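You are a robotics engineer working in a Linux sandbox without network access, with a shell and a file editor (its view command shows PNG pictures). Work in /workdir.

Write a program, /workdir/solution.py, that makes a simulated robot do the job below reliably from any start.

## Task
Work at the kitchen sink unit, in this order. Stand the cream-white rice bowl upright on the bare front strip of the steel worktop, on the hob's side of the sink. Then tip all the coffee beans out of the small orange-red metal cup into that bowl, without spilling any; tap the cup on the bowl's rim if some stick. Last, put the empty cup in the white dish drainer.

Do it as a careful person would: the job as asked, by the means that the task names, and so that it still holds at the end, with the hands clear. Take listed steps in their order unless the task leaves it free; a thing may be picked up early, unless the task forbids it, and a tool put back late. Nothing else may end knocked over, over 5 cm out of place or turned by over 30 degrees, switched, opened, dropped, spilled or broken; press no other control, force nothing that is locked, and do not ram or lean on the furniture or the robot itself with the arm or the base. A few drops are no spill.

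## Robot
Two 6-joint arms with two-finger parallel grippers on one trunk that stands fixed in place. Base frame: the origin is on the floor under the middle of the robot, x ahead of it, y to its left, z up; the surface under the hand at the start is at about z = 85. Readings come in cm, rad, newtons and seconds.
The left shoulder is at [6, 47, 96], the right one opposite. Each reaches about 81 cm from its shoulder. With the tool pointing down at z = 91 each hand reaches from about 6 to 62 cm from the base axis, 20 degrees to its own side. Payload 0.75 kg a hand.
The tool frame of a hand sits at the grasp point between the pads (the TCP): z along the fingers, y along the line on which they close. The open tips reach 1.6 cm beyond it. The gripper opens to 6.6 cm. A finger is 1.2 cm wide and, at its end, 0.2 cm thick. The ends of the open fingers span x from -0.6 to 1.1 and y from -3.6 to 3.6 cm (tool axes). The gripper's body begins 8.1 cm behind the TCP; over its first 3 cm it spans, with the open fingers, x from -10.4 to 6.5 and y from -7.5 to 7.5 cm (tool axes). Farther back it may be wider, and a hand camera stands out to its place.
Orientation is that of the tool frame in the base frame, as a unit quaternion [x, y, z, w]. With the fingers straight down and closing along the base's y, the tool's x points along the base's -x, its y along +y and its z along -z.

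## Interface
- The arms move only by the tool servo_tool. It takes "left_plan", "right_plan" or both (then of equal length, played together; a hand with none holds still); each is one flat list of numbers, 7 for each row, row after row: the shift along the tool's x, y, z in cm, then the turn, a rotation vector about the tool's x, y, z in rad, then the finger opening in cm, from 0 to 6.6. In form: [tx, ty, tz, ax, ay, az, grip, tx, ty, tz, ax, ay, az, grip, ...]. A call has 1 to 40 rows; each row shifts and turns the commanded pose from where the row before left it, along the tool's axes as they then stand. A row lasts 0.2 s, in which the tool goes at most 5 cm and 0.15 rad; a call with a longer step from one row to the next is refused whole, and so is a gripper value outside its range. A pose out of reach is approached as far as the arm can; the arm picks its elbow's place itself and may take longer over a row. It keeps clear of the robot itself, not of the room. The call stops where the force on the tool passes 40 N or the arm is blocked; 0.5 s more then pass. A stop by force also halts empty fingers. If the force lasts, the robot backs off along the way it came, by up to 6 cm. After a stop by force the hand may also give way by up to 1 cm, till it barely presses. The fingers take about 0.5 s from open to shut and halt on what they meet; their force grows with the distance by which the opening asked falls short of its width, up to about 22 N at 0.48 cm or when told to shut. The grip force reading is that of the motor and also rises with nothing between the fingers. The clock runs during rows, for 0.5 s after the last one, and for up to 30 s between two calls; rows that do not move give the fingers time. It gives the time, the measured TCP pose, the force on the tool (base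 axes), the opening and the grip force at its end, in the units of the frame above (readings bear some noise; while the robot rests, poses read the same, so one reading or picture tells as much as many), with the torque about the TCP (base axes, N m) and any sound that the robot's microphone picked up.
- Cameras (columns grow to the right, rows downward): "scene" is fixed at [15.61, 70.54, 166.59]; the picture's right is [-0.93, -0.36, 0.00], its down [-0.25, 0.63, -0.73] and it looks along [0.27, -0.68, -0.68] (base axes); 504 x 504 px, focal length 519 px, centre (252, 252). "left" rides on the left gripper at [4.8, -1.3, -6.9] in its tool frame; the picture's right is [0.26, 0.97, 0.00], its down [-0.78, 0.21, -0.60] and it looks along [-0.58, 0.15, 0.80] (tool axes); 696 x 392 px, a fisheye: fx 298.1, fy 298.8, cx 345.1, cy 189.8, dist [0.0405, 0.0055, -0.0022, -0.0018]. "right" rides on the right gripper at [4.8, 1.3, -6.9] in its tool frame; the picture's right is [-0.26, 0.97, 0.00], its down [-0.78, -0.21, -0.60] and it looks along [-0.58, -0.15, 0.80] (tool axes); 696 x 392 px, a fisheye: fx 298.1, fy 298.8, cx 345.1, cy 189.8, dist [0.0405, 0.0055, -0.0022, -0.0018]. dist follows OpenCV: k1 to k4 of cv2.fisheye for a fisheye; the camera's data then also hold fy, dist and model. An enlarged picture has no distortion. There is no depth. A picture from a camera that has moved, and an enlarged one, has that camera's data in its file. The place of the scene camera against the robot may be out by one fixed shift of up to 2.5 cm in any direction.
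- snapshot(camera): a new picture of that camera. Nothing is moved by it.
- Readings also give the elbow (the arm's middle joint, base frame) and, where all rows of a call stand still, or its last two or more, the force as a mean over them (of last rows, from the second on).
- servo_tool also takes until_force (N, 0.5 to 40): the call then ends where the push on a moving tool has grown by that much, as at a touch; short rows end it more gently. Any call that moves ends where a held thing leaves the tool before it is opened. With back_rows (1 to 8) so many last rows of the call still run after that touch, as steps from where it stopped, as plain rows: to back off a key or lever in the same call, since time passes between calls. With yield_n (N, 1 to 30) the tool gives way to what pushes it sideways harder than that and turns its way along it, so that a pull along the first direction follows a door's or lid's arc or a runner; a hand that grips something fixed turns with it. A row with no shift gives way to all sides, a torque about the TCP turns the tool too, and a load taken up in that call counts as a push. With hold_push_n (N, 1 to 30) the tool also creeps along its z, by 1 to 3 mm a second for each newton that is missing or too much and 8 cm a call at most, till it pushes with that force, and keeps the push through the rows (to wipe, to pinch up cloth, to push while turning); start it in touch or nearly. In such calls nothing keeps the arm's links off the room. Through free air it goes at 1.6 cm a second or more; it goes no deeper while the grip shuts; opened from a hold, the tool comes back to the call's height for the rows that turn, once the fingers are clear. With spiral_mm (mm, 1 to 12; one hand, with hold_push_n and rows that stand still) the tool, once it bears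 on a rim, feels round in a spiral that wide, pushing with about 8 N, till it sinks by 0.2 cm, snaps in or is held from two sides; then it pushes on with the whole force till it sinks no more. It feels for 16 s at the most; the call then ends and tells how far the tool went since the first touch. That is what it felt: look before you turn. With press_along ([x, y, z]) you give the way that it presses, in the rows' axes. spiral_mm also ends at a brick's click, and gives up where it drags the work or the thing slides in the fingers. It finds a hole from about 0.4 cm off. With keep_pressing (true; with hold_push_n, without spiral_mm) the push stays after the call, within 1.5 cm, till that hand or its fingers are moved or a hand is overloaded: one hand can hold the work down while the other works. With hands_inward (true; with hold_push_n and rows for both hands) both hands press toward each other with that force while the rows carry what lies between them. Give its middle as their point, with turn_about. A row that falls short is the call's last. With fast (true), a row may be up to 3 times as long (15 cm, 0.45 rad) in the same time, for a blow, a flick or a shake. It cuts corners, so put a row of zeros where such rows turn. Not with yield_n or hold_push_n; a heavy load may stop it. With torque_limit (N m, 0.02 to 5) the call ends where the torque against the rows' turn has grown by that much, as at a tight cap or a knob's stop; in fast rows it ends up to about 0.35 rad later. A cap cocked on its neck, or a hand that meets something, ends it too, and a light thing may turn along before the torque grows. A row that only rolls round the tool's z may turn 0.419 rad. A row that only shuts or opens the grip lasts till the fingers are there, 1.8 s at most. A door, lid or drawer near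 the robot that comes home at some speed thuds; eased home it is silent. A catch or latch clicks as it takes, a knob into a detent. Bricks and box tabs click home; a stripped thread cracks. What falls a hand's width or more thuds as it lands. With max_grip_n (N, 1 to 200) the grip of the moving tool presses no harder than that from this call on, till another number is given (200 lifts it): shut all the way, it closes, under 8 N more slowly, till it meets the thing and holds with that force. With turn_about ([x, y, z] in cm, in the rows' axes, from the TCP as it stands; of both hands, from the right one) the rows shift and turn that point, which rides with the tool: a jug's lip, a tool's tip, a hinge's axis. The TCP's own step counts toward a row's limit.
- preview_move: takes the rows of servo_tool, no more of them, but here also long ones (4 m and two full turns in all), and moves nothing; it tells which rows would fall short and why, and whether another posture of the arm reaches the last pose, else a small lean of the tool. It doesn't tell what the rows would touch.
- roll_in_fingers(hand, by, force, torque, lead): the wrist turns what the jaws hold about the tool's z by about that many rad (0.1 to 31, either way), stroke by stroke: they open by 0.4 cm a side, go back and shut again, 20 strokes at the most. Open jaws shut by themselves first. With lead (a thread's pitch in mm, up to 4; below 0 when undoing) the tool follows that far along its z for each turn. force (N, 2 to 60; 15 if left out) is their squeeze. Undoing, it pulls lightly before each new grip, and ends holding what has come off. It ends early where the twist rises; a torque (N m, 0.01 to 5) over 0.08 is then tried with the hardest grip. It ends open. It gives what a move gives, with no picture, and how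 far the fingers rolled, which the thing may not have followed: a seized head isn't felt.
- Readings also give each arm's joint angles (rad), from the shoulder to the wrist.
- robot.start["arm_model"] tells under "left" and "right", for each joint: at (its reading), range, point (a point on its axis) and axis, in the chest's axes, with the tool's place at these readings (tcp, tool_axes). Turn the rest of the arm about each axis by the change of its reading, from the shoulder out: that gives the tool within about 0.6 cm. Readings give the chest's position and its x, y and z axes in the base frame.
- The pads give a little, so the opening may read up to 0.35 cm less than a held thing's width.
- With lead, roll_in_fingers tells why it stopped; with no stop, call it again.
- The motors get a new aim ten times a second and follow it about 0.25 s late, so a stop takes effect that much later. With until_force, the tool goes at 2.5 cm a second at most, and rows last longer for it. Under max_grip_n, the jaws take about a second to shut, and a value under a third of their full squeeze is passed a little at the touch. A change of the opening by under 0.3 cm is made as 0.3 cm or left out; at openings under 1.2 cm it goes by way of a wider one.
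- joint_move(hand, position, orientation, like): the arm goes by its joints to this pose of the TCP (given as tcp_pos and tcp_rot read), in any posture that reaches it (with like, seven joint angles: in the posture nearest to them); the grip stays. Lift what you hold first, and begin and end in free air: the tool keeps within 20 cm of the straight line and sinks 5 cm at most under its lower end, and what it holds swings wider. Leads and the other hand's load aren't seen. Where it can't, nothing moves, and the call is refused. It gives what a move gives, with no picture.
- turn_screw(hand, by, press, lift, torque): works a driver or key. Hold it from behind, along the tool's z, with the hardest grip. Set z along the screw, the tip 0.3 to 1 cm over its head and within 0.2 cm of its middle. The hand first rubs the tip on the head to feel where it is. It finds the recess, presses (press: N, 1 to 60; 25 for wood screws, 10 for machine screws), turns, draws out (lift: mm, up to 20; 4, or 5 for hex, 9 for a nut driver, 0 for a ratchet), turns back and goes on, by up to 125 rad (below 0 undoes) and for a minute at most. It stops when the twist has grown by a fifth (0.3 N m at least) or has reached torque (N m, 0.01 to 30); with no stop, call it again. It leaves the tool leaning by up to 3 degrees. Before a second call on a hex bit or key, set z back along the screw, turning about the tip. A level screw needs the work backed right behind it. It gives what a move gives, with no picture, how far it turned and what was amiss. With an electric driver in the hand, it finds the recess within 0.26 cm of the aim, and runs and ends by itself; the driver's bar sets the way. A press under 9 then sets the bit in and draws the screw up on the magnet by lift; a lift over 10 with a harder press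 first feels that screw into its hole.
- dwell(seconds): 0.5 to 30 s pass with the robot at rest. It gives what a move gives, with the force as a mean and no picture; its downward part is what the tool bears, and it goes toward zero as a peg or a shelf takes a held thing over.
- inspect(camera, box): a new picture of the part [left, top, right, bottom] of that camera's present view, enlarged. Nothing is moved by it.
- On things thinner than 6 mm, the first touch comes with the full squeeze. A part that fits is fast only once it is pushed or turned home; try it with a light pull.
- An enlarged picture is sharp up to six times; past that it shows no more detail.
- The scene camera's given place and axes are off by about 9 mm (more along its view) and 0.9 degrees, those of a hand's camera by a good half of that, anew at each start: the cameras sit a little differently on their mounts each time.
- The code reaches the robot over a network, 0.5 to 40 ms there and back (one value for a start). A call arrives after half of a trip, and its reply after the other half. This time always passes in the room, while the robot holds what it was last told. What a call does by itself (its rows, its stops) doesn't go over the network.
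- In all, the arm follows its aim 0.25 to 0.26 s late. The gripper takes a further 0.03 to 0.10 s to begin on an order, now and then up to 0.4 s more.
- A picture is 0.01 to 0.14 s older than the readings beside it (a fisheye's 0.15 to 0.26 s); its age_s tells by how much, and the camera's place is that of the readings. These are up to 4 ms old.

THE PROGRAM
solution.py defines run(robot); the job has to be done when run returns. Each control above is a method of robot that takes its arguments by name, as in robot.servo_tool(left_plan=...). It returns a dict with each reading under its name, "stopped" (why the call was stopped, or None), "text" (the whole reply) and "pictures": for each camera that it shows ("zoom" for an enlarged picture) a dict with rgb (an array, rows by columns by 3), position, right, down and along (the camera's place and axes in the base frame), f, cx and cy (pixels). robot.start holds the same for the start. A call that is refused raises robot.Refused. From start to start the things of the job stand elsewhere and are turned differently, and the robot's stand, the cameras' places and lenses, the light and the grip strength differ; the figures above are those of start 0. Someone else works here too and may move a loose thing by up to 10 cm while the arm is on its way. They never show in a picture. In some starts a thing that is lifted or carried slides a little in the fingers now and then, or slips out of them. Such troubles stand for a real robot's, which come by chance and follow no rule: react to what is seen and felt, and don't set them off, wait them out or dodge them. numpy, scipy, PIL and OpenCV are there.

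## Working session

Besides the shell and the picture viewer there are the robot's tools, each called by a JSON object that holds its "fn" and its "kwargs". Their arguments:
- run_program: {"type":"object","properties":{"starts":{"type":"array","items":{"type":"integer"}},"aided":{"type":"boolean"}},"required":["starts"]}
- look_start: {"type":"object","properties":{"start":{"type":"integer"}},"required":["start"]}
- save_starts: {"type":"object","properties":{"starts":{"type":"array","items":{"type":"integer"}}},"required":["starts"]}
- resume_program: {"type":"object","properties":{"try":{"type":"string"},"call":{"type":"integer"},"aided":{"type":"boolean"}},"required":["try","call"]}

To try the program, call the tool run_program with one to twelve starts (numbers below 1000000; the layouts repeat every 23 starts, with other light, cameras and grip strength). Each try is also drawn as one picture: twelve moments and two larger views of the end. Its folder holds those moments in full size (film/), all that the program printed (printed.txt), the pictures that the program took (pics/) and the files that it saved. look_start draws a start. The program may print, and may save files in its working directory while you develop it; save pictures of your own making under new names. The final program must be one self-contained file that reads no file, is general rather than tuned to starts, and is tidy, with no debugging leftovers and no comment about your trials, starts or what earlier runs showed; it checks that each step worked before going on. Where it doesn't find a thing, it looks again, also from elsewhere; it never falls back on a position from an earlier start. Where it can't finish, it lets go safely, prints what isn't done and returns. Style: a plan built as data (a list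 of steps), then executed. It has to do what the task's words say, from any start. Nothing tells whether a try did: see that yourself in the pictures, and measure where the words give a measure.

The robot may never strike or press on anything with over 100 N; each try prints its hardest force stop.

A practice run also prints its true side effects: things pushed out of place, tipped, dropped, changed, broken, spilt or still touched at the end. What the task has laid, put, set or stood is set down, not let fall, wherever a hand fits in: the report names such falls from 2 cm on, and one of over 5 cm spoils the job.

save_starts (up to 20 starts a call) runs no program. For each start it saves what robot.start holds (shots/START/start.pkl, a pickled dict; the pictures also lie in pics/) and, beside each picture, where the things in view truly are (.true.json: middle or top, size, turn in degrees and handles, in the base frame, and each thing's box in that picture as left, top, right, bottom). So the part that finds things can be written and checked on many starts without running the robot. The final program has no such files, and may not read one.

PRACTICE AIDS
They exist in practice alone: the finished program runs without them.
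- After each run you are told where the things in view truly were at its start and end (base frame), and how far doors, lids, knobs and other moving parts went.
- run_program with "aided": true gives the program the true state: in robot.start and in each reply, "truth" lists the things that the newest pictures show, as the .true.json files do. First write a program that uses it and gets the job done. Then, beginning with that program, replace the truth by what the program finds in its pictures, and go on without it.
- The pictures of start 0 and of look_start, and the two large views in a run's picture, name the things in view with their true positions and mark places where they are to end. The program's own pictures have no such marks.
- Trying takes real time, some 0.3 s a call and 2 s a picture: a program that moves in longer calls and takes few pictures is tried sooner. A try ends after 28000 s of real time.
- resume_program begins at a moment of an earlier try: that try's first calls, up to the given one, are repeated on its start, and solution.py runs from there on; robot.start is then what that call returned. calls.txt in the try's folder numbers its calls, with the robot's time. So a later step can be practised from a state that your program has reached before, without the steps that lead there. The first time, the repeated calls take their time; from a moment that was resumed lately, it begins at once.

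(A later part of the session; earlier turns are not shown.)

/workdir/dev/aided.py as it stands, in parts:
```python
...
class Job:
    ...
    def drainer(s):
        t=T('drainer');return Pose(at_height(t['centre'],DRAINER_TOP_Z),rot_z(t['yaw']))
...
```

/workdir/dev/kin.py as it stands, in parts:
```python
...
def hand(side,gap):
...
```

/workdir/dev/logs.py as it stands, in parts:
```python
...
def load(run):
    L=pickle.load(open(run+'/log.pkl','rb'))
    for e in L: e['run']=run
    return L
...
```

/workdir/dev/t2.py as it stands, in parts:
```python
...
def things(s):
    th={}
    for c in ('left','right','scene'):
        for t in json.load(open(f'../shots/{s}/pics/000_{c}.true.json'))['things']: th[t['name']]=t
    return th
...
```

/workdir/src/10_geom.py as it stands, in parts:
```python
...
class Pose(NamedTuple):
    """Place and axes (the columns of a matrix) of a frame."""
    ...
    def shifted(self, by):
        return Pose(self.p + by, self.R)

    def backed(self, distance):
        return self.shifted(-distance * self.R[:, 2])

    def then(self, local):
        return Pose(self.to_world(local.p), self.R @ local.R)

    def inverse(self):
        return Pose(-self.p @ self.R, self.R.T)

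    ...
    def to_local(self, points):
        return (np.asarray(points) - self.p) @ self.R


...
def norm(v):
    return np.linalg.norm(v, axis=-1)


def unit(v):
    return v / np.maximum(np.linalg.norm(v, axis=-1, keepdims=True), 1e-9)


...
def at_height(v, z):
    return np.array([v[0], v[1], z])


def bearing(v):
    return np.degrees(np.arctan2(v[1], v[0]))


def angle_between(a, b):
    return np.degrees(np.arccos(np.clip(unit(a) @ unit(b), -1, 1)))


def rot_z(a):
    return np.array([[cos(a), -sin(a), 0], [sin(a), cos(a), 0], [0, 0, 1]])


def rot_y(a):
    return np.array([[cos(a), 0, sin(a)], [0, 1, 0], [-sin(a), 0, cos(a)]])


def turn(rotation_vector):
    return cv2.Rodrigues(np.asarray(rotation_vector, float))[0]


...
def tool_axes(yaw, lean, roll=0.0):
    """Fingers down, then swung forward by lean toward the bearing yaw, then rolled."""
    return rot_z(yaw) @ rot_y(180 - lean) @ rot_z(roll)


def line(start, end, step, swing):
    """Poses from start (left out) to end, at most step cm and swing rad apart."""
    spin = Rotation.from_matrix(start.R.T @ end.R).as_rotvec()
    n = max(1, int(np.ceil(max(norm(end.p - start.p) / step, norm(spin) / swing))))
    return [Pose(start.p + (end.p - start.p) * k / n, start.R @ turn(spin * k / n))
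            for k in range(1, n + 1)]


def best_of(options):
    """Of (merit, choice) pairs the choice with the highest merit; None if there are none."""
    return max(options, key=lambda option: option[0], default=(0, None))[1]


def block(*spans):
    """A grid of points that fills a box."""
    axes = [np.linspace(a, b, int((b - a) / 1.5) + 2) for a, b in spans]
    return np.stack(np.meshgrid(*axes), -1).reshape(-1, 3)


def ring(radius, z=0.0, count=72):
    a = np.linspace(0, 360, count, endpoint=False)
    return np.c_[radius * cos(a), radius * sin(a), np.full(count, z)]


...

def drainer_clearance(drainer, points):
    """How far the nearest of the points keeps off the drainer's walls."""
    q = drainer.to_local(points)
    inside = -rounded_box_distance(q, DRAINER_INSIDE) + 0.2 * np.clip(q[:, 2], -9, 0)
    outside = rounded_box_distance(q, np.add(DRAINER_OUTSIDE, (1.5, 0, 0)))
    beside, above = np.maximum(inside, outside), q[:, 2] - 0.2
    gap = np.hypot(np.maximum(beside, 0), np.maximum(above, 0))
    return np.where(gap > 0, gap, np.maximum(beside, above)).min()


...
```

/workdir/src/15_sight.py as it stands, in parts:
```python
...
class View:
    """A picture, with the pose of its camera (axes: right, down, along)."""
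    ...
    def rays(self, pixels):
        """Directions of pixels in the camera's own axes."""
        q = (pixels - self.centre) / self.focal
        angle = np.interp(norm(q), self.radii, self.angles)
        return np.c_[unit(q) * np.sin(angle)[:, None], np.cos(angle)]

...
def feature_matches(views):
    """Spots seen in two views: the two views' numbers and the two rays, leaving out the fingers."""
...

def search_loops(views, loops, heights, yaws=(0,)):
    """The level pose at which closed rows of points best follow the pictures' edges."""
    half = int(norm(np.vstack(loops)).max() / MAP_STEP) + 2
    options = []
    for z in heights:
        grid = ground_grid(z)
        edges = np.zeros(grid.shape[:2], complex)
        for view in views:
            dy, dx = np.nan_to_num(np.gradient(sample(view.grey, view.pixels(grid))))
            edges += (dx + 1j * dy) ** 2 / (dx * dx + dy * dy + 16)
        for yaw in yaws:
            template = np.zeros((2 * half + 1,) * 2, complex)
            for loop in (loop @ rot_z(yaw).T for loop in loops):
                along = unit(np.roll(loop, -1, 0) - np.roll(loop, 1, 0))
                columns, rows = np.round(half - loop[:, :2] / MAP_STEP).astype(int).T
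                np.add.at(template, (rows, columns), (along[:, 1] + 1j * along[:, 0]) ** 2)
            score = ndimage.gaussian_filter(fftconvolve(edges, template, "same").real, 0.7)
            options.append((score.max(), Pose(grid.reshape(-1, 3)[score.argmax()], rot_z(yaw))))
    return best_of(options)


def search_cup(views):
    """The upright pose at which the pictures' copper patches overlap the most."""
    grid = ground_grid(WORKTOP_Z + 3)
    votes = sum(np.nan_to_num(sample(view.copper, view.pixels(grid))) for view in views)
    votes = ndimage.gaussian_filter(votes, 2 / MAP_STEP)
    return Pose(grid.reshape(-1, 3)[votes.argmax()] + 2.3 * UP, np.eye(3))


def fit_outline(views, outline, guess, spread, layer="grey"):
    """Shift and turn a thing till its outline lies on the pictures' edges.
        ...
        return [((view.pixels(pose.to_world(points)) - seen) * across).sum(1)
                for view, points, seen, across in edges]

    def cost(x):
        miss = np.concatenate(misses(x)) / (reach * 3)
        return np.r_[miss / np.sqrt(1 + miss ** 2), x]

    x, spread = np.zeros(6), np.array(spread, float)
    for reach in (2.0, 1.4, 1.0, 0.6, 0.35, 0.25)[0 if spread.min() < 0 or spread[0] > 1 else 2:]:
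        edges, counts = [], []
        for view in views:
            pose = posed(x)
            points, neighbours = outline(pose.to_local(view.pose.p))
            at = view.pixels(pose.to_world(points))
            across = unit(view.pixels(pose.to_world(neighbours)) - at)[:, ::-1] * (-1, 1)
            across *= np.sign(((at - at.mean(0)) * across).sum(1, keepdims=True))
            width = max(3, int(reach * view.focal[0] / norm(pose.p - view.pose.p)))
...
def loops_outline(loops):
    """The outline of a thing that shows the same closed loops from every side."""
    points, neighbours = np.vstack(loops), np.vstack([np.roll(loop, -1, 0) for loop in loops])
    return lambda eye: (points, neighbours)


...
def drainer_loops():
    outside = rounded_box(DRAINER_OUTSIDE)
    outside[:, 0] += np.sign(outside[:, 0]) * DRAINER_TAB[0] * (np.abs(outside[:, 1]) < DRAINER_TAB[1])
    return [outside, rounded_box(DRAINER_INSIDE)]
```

```bash
cd /workdir && python3 - <<'E'
import pickle,numpy as np
s=pickle.load(open('shots/0/start.pkl','rb'))
m=s['arm_model']['right']
print(m['range'],m['point'],m['tcp'])
E
python3 - <<'E'
import re
p='/workdir/src/10_geom.py';s=open(p).read()
s=s.replace("np.add(DRAINER_OUTSIDE, (1.5, 0, 0))","np.add(DRAINER_OUTSIDE, (DRAINER_TAB[0], 0, 0))")
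s=s[:s.index("def drainer_clearance")]+'''def clearance(beside, above):
    """The least distance of points from a solid, given how far each is beside and above it."""
    gap = np.hypot(np.maximum(beside, 0), np.maximum(above, 0))
    return np.where(gap > 0, gap, np.maximum(beside, above)).min()


def cup_shell(count=72):
    """The cup's rim and foot."""
    return np.vstack([ring(CUP_RIM_R, 0, count), ring(CUP_FOOT_R, -CUP_HEIGHT, count)])


def tilt(pose):
    return angle_between(pose.R[:, 2], UP)
'''
s=s.replace('''    def backed(self, distance):''','''    def lifted(self, by):
        return self.shifted(by * UP)

    def at_least(self, z):
        return self.lifted(max(0.0, z - self.p[2]))

    def backed(self, distance):''')
open(p,'w').write(s)

p='/workdir/src/15_sight.py';s=open(p).read()
s=s.replace('''def search_loops(views, loops, heights, yaws=(0,)):
    """The level pose at which closed rows of points best follow the pictures' edges."""''','''def peak(score, grid, near):
    """The highest score and its grid point; within MOVE_RANGE of the pose near, if one is given."""
    if near:
        score = np.where(norm(grid[..., :2] - near.p[:2]) < MOVE_RANGE, score, -np.inf)
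    return score.max(), grid.reshape(-1, 3)[score.argmax()]


def search_loops(views, near, loops, heights, yaws=(0,)):
    """The level pose at which closed rows of points best follow the pictures' edges."""''')
s=s.replace('''            options.append((score.max(), Pose(grid.reshape(-1, 3)[score.argmax()], rot_z(yaw))))
''','''            merit, place = peak(score, grid, near)
            options.append((merit, Pose(place, rot_z(yaw))))
''')
s=s.replace("def search_cup(views):","def search_cup(views, near):")
s=s.replace('''    votes = ndimage.gaussian_filter(votes, 2 / MAP_STEP)
    return Pose(grid.reshape(-1, 3)[votes.argmax()] + 2.3 * UP, np.eye(3))''','''    place = peak(ndimage.gaussian_filter(votes, 2 / MAP_STEP), grid, near)[1]
    return Pose(at_height(place, WORKTOP_Z + CUP_HEIGHT), np.eye(3))''')
s=s.replace('''    for reach in (2.0, 1.4, 1.0, 0.6, 0.35, 0.25)[0 if spread.min() < 0 or spread[0] > 1 else 2:]:''','''    for reach in [r for r in (2.0, 1.4, 1.0, 0.6, 0.35, 0.25) if r <= max(1.0, spread[0])]:''')
s+='''

class Looks(NamedTuple):
    """How a thing is told in pictures."""
    outline: Callable
    search: Callable
    spread: tuple
    layer: str
    least_support: float
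    viewing_distance: float

    def refit(self, views, guess, spread):
        """The thing's pose near the guess, or None if the views don't bear it out."""
        pose, support = fit_outline(views, self.outline, guess, spread, self.layer)
        return pose if support.max() >= self.least_support else None

    def find(self, views, near=None):
        """The thing's pose anywhere in the views, or about the pose near; None if it isn't seen."""
        guesses = [self.search(views, near)] + ([near] if near else [])
        fits = [fit_outline(views, self.outline, guess, self.spread, self.layer) for guess in guesses]
        return best_of((support.max(), pose) for pose, support in fits if support.max() >= self.least_support)


def looks_of_loops(loops, heights, yaws, spread, least_support, viewing_distance):
    search = partial(search_loops, loops=loops, heights=heights, yaws=yaws)
    return Looks(loops_outline(loops), search, spread, "grey", least_support, viewing_distance)


LOOKS = {
    "hob": looks_of_loops([ring(HOB_RING_R, count=160)], [HOB_TOP_Z], [0], (1, 1, 1, 2, 2, 0), 0.55, 32),
    "drainer": looks_of_loops(drainer_loops(), [DRAINER_TOP_Z], range(-90, 90, 3), (1, 1, 1, 1, 1, 3), 0.4, 30),
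    "bowl": looks_of_loops([ring(BOWL_RIM_R, count=120)], [WORKTOP_Z + BOWL_HEIGHT, DRAINER_FLOOR_Z + BOWL_HEIGHT],
                           [0], (1, 1, 0.7, 2, 2, 0), 0.62, 22),
    "cup": Looks(cup_outline, search_cup, (2, 2, 0.5, 4, 4, 0), "red", 0.55, 18),
}
'''
open(p,'w').write(s)
E
cat > src/00_head.py <<'E'
"""Stand the rice bowl on the worktop, pour the coffee beans into it, put the cup in the drainer.

The job is the list PLAN at the end of this file. Lengths are in cm and angles in degrees unless
noted; places are in the robot's base frame. A vessel's frame lies at the middle of its mouth.
"""
import itertools
from collections import Counter
from functools import cached_property, partial
from typing import Callable, NamedTuple

import cv2
import numpy as np
from scipy import ndimage
from scipy.optimize import least_squares
from scipy.signal import fftconvolve
from scipy.spatial.transform import Rotation

# Sizes of the kitchen's things.
WORKTOP_Z = 85.0
CUP_HEIGHT, CUP_RIM_R, CUP_FOOT_R = 5.1, 2.92, 2.28
BOWL_HEIGHT, BOWL_RIM_R = 5.9, 5.75
BOWL_WALL_LEAN = 23
DRAINER_TOP_Z, DRAINER_FLOOR_Z = 94.6, 86.1
DRAINER_OUTSIDE = (17.7, 14.55, 5.8)    # half length, half width, corner radius
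DRAINER_INSIDE = (15.6, 12.6, 4.0)
DRAINER_TAB = (1.05, 5.8)               # overhang and half width of the tab at either end
HOB_TOP_Z, HOB_RING_R = 86.6, 11.3
STRIP_FROM_HOB = (-25.0, 2.8)           # from the middle of the hob's ring to that of the strip
STRIP_LEEWAY = (3.5, 28.0)              # how far from that middle the bowl stands wholly on it

# How the things are held.
OPEN, PINCH_OPENING = 6.6, 3.5
PINCH_POINT = (-5.35, 0.0, -0.85)       # the TCP in the bowl's frame
CUP_GRIP_DEPTH, CUP_GRIP_LEAN = 1.8, 55
LEAST_GAP = {"bowl": 0.12, "cup": 4.3}  # with the fingers nearer than this the thing is gone
TRAVEL_Z, CARRY_Z = 99.5, 103.0         # TCP heights that clear the drainer: bare, and with a load
POUR_TILT = 130

MAP_STEP = 0.25
MOVE_RANGE = 14.0                       # how far from its last place a thing is first sought
UP = np.array([0.0, 0.0, 1.0])

# Pixels of a hand camera that the fingers leave free: when empty, and to either side of the cup.
FREE_PIXELS = ((348, 95),)
PIXELS_BESIDE_CUP = ((155, 72), (541, 72))

# Poses of the right hand for a look round (x, y, z, yaw, lean, roll); the left one mirrors them.
ROUND = ((30, -22, 112, 0, 0, 0), (33, -4, 109, 30, 12, 0), (31, -13, 106, 0, 35, -60),
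         (32, -28, 109, 10, 40, -110), (46, -18, 111, 20, 30, -110), (46, -25, 107, 40, 45, -110),
         (35, -26, 108, 100, 30, 50), (25, -22, 109, 80, 40, 100), (31, -13, 106, 40, 45, 100),
         (48, -6, 105, 45, 20, 0), (33, -8, 104, 50, -8, 0))
PARKED = (24, -44, 116, 0, 0, 0)


class Trouble(Exception):
    """A step did not work out; the message says what was seen or felt."""


E
cat > src/20_arm.py <<'E'


# ---------------------------------------------------------------- arms

class Arm:
    """One arm: its kinematics, its readings and its moves.

    The motors' readings are out by an offset at each joint. Only reading and command are in the
    motors' terms; all other poses are true ones, as far as calibrate has found the offsets.
    """

    def __init__(self, robot, side):
        self.robot, self.side = robot, side
        self.sign = 1 if side == "left" else -1
        model = robot.start["arm_model"][side]
        shoulder, elbow, wrist = (np.array(model["point"][k]) for k in (1, 3, 5))
        self.shoulder = shoulder + robot.start["chest position"]
        self.upper, self.fore = norm(elbow - shoulder), norm(wrist - elbow)
        self.hand = norm(model["tcp"] - wrist)
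        self.offsets = np.zeros(6)
        self.read(robot.start)
        self.lens = View(robot.start["pictures"][side])
        self.told_mount = self.mount = self.reading.inverse().then(self.lens.pose)
        self.command = self.goal = self.reading
        self.grip, self.load = OPEN, None

    def read(self, reply):
        rotation = Rotation.from_quat(reply[self.side + "_tcp_rot"]).as_matrix()
        self.reading = Pose(np.array(reply[self.side + "_tcp_pos"]), rotation)
        self.gap = reply[self.side + "_finger_gap"]

    @property
    def pose(self):
        return self.chain(self.joints(self.reading) + self.offsets)

    @property
    def aim(self):
        return self.chain(self.joints(self.command) + self.offsets)

    def joints(self, pose):
        """Bearing, slopes of upper arm and forearm (from upright) and the three wrist angles."""
        w = pose.backed(self.hand).p - self.shoulder
        d, a, b = norm(w), self.upper, self.fore
        slope = np.arctan2(norm(w[:2]), w[2])
        upper = slope - np.arccos(np.clip((a * a + d * d - b * b) / (2 * a * d), -1, 1))
        fore = slope + np.arccos(np.clip((b * b + d * d - a * a) / (2 * b * d), -1, 1))
        m = (rot_z(bearing(w)) @ rot_y(np.degrees(fore))).T @ pose.R
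        wrist = np.arctan2(m[1, 2], m[0, 2]), np.arccos(np.clip(m[2, 2], -1, 1)), np.arctan2(m[2, 1], -m[2, 0])
        return np.r_[bearing(w), np.degrees([upper, fore, *wrist])]

    def chain(self, q):
        """The tool's pose at these joint angles."""
        upper, fore = rot_z(q[0]) @ rot_y(q[1]), rot_z(q[0]) @ rot_y(q[2])
        axes = fore @ rot_z(q[3]) @ rot_y(q[4]) @ rot_z(q[5])
        return Pose(self.shoulder + self.upper * upper[:, 2] + self.fore * fore[:, 2] + self.hand * axes[:, 2], axes)

    def motor_pose(self, pose):
        """What to command for a true pose, drawn in where it lies beyond the arm's reach."""
        pose = self.chain(self.joints(pose) - self.offsets)
        w = pose.backed(self.hand).p - self.shoulder
        return pose.shifted(-unit(w) * max(0.0, norm(w) - (self.upper + self.fore - 0.3)))

    def slack(self, *poses):
        """Room left to the arm's nearest limit over these poses; 6 degrees count as 1 cm."""
        room = []
        for pose in poses:
            w = pose.backed(self.hand).p - self.shoulder
            q = self.joints(pose) - self.offsets
            angles = min(100 - abs(q[0]), 79 - q[1], 160 - abs(q[3]), q[4] - 12, 122 - q[4], 168 - abs(q[5]))
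            room.append(min(self.upper + self.fore - 0.6 - norm(w), (norm(w[:2]) - 14) / 2, angles / 6))
        return min(room)

    def body(self, gap):
        """Points that stand for the hand, in the tool frame."""
        fingers = [[x * (0.6 + 2 * t), y * (gap / 2 + 0.2 + 2.2 * t), 1.6 - 9.6 * t]
                   for t in np.linspace(0, 1, 9) for x in (-1, 0, 1) for y in (-1, 1)]
        lens = -1.3 * self.sign
        return np.vstack([fingers,
                          block((-2.4, 2.4), (-7.5, 7.5), (-11, -8.1)),
                          block((-10.4, -5), (-2.3, 2.3), (-13.5, -9.5)),
                          block((4.2, 6.5), (lens - 1, lens + 1), (-9, -6.7)),
                          block((-3, 3), (-3, 3), (-23, -11))])

    def mirrored(self, x, y, z, yaw, lean, roll):
        """This arm's counterpart of a pose of the right hand."""
        return Pose(np.array([x, -self.sign * y, z], float), tool_axes(-self.sign * yaw, lean, -self.sign * roll))

    def sight(self, pixel):
        """The direction, in the tool frame, that a pixel of the hand's camera looks along."""
        return self.mount.R @ self.lens.rays(np.array([pixel], float))[0]

    def look(self):
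        """Come to rest and take a picture."""
        self.send([], rest=2)
        view = View(self.robot.snapshot(camera=self.side)["pictures"][self.side])
        view.joints = self.joints(view.pose.then(self.told_mount.inverse()))
        return self.place_camera(view)

    def place_camera(self, view):
        """Put a view of this hand's camera where it truly was taken."""
        view.pose = self.chain(view.joints + self.offsets).then(self.mount)
        return view

    def look_round(self):
        views = []
        for stop in ROUND:
            self.travel(self.mirrored(*stop))
            views.append(self.look())
        return views

    def calibrate(self, views):
        """Find the joints' offsets and the camera's true mount, so that the views agree."""
        def apply(x):
            self.offsets = np.r_[0, x[:5] * (1, 1, 3, 3, 3)]
            self.mount = Pose(self.told_mount.p + 0.5 * x[5:8], turn(0.007 * x[8:]) @ self.told_mount.R)
            places, axes = map(np.array, zip(*(self.place_camera(view).pose for view in views)))
            a, b = (axes[i] @ rays_i[..., None])[..., 0], (axes[j] @ rays_j[..., None])[..., 0]
            plane_a, plane_b = np.cross(places[j] - places[i], a), np.cross(places[j] - places[i], b)
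            return np.degrees((plane_a * b).sum(1) / np.hypot(norm(plane_a), norm(plane_b)))

        def cost(x):
            miss = apply(x) / tolerance
            return np.r_[miss / np.sqrt(1 + miss ** 2 / 2), 2 * x]

        i, j, rays_i, rays_j = feature_matches(views)
        x = np.zeros(11)
        for tolerance in (2, 1, 0.5, 0.25, 0.12):
            x = least_squares(cost, x, max_nfev=20).x
        agreeing = (np.abs(apply(x)) < 0.2).sum()
        self.goal = self.aim
        if agreeing < 120:
            raise Trouble(f"the {self.side} hand's pictures do not agree with one another")

    def send(self, poses, rest=0, **options):
        """Command one pose a row, then rest rows."""
        rows = [self.command]
        for pose in poses:
            rows += line(rows[-1], self.motor_pose(pose), 4.9, 0.148)
        rows += [rows[-1]] * rest
        for first in range(0, len(rows) - 1, 40):
            part = rows[first:first + 41]
            plan = [float(value) for a, b in itertools.pairwise(part)
                    for value in (*a.to_local(b.p), *Rotation.from_matrix(a.R.T @ b.R).as_rotvec(), self.grip)]
            try:
                reply = self.robot.servo_tool(**{self.side + "_plan": plan}, **options)
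            except self.robot.Refused as refusal:
                self.goal = self.aim
                raise Trouble(f"a move of the {self.side} arm was refused: {refusal}") from refusal
            self.read(reply)
            self.command = part[-1]
            stopped = reply["stopped"] or ("out of reach" if "out of reach" in reply["text"] else None)
            if stopped:
                self.command, self.goal = self.reading, self.pose
            if self.load and self.gap < LEAST_GAP[self.load]:
                raise Trouble(f"the {self.load} is not between the fingers")
            if stopped:
                raise Trouble(f"the {self.side} arm was stopped: {stopped}")

    def move(self, *goals, step=2.0, swing=0.1, rest=0):
        """Go through the goals in straight lines."""
        poses = [self.aim]
        for goal in goals:
            poses += line(poses[-1], goal, step, swing)
        self.goal = goals[-1]
        self.send(poses[1:], rest)

    def travel(self, goal):
        """Rise above the things on the worktop, swing across by way of the joints, and come down."""
        start, end = (pose.at_least(CARRY_Z if self.load else TRAVEL_Z) for pose in (self.aim, goal))
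        if start.p[2] > self.pose.p[2] + 3:
            self.move(start, step=1.5, rest=3)
        first, last = self.joints(start), self.joints(end)
        count = int(np.abs(last - first).max() / 12) + 2
        way = [self.chain(first + t * (last - first)).at_least(start.p[2] + t * (end.p[2] - start.p[2]))
               for t in np.linspace(0, 1, count)]
        self.move(*way, goal, step=3.0 if self.load else 4.0, swing=0.14)

    def park(self):
        if not self.parked():
            self.travel(self.mirrored(*PARKED))

    def parked(self):
        return norm(self.pose.p - self.mirrored(*PARKED).p) < 5

    def lead(self, gain):
        """How far the aim should lead the goal, given what the soft joints now fall short of it."""
        lead = self.aim.p - self.goal.p + gain * (self.goal.p - self.pose.p)
        return unit(lead) * min(norm(lead), 2.2)

    def settle(self, within=0.15):
        """Nudge the aim till the tool is at the goal."""
        for _ in range(4):
            if norm(self.goal.p - self.pose.p) < within:
                break
            self.send(line(self.aim, self.goal.shifted(self.lead(0.9)), 1.0, 0.1), rest=1)

    def track(self, goals, rows=4, step=1.0, swing=0.06):
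        """Follow a path closely: a few rows a call, with a correction after each call."""
        path = [self.goal]
        for goal in goals:
            path += line(path[-1], goal, step, swing)
        for first in range(1, len(path), rows):
            part = path[first:first + rows]
            old, new = self.aim.p - self.goal.p, self.lead(0.7)
            self.goal = part[-1]
            self.send([pose.shifted(old + (new - old) * (k + 1) / len(part)) for k, pose in enumerate(part)])

    def set_grip(self, opening):
        self.grip = opening
        self.send([], rest=4)

    def lower_to_touch(self, lowest):
        """Sink in small steps till the tool no longer follows, then take the push off again."""
        stalled = 0
        while stalled < 2:
            height = self.pose.p[2]
            if height < lowest:
                raise Trouble(f"nothing was met where the {self.load} should come to stand")
            self.send(line(self.aim, self.aim.lifted(-0.3), 0.16, 0.1))
            behind = self.pose.p[2] - self.aim.p[2]
            stalled = stalled + 1 if height - self.pose.p[2] < 0.12 and behind > 0.5 else 0
        self.goal = Pose(self.pose.p, self.goal.R)
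        self.send([self.aim.lifted(0.6)], rest=1)
E
```

```text
[[-3.05433, 3.05433], [-1.81514, 1.22173], [0.0, 0.0], [0.03491, 3.10669], [-3.05433, 3.05433], [-1.8326, 2.19911], [-3.05433, 3.05433]] [[6.0, -47.0, -4.8], [6.0, -47.0, 0.0], [6.0, -47.0, 0.0], [11.01, -41.2, 29.61], [23.17, -27.11, 36.92], [29.26, -20.07, 40.58], [29.19, -20.15, 30.1]] [29.13, -20.23, 20.6]
```

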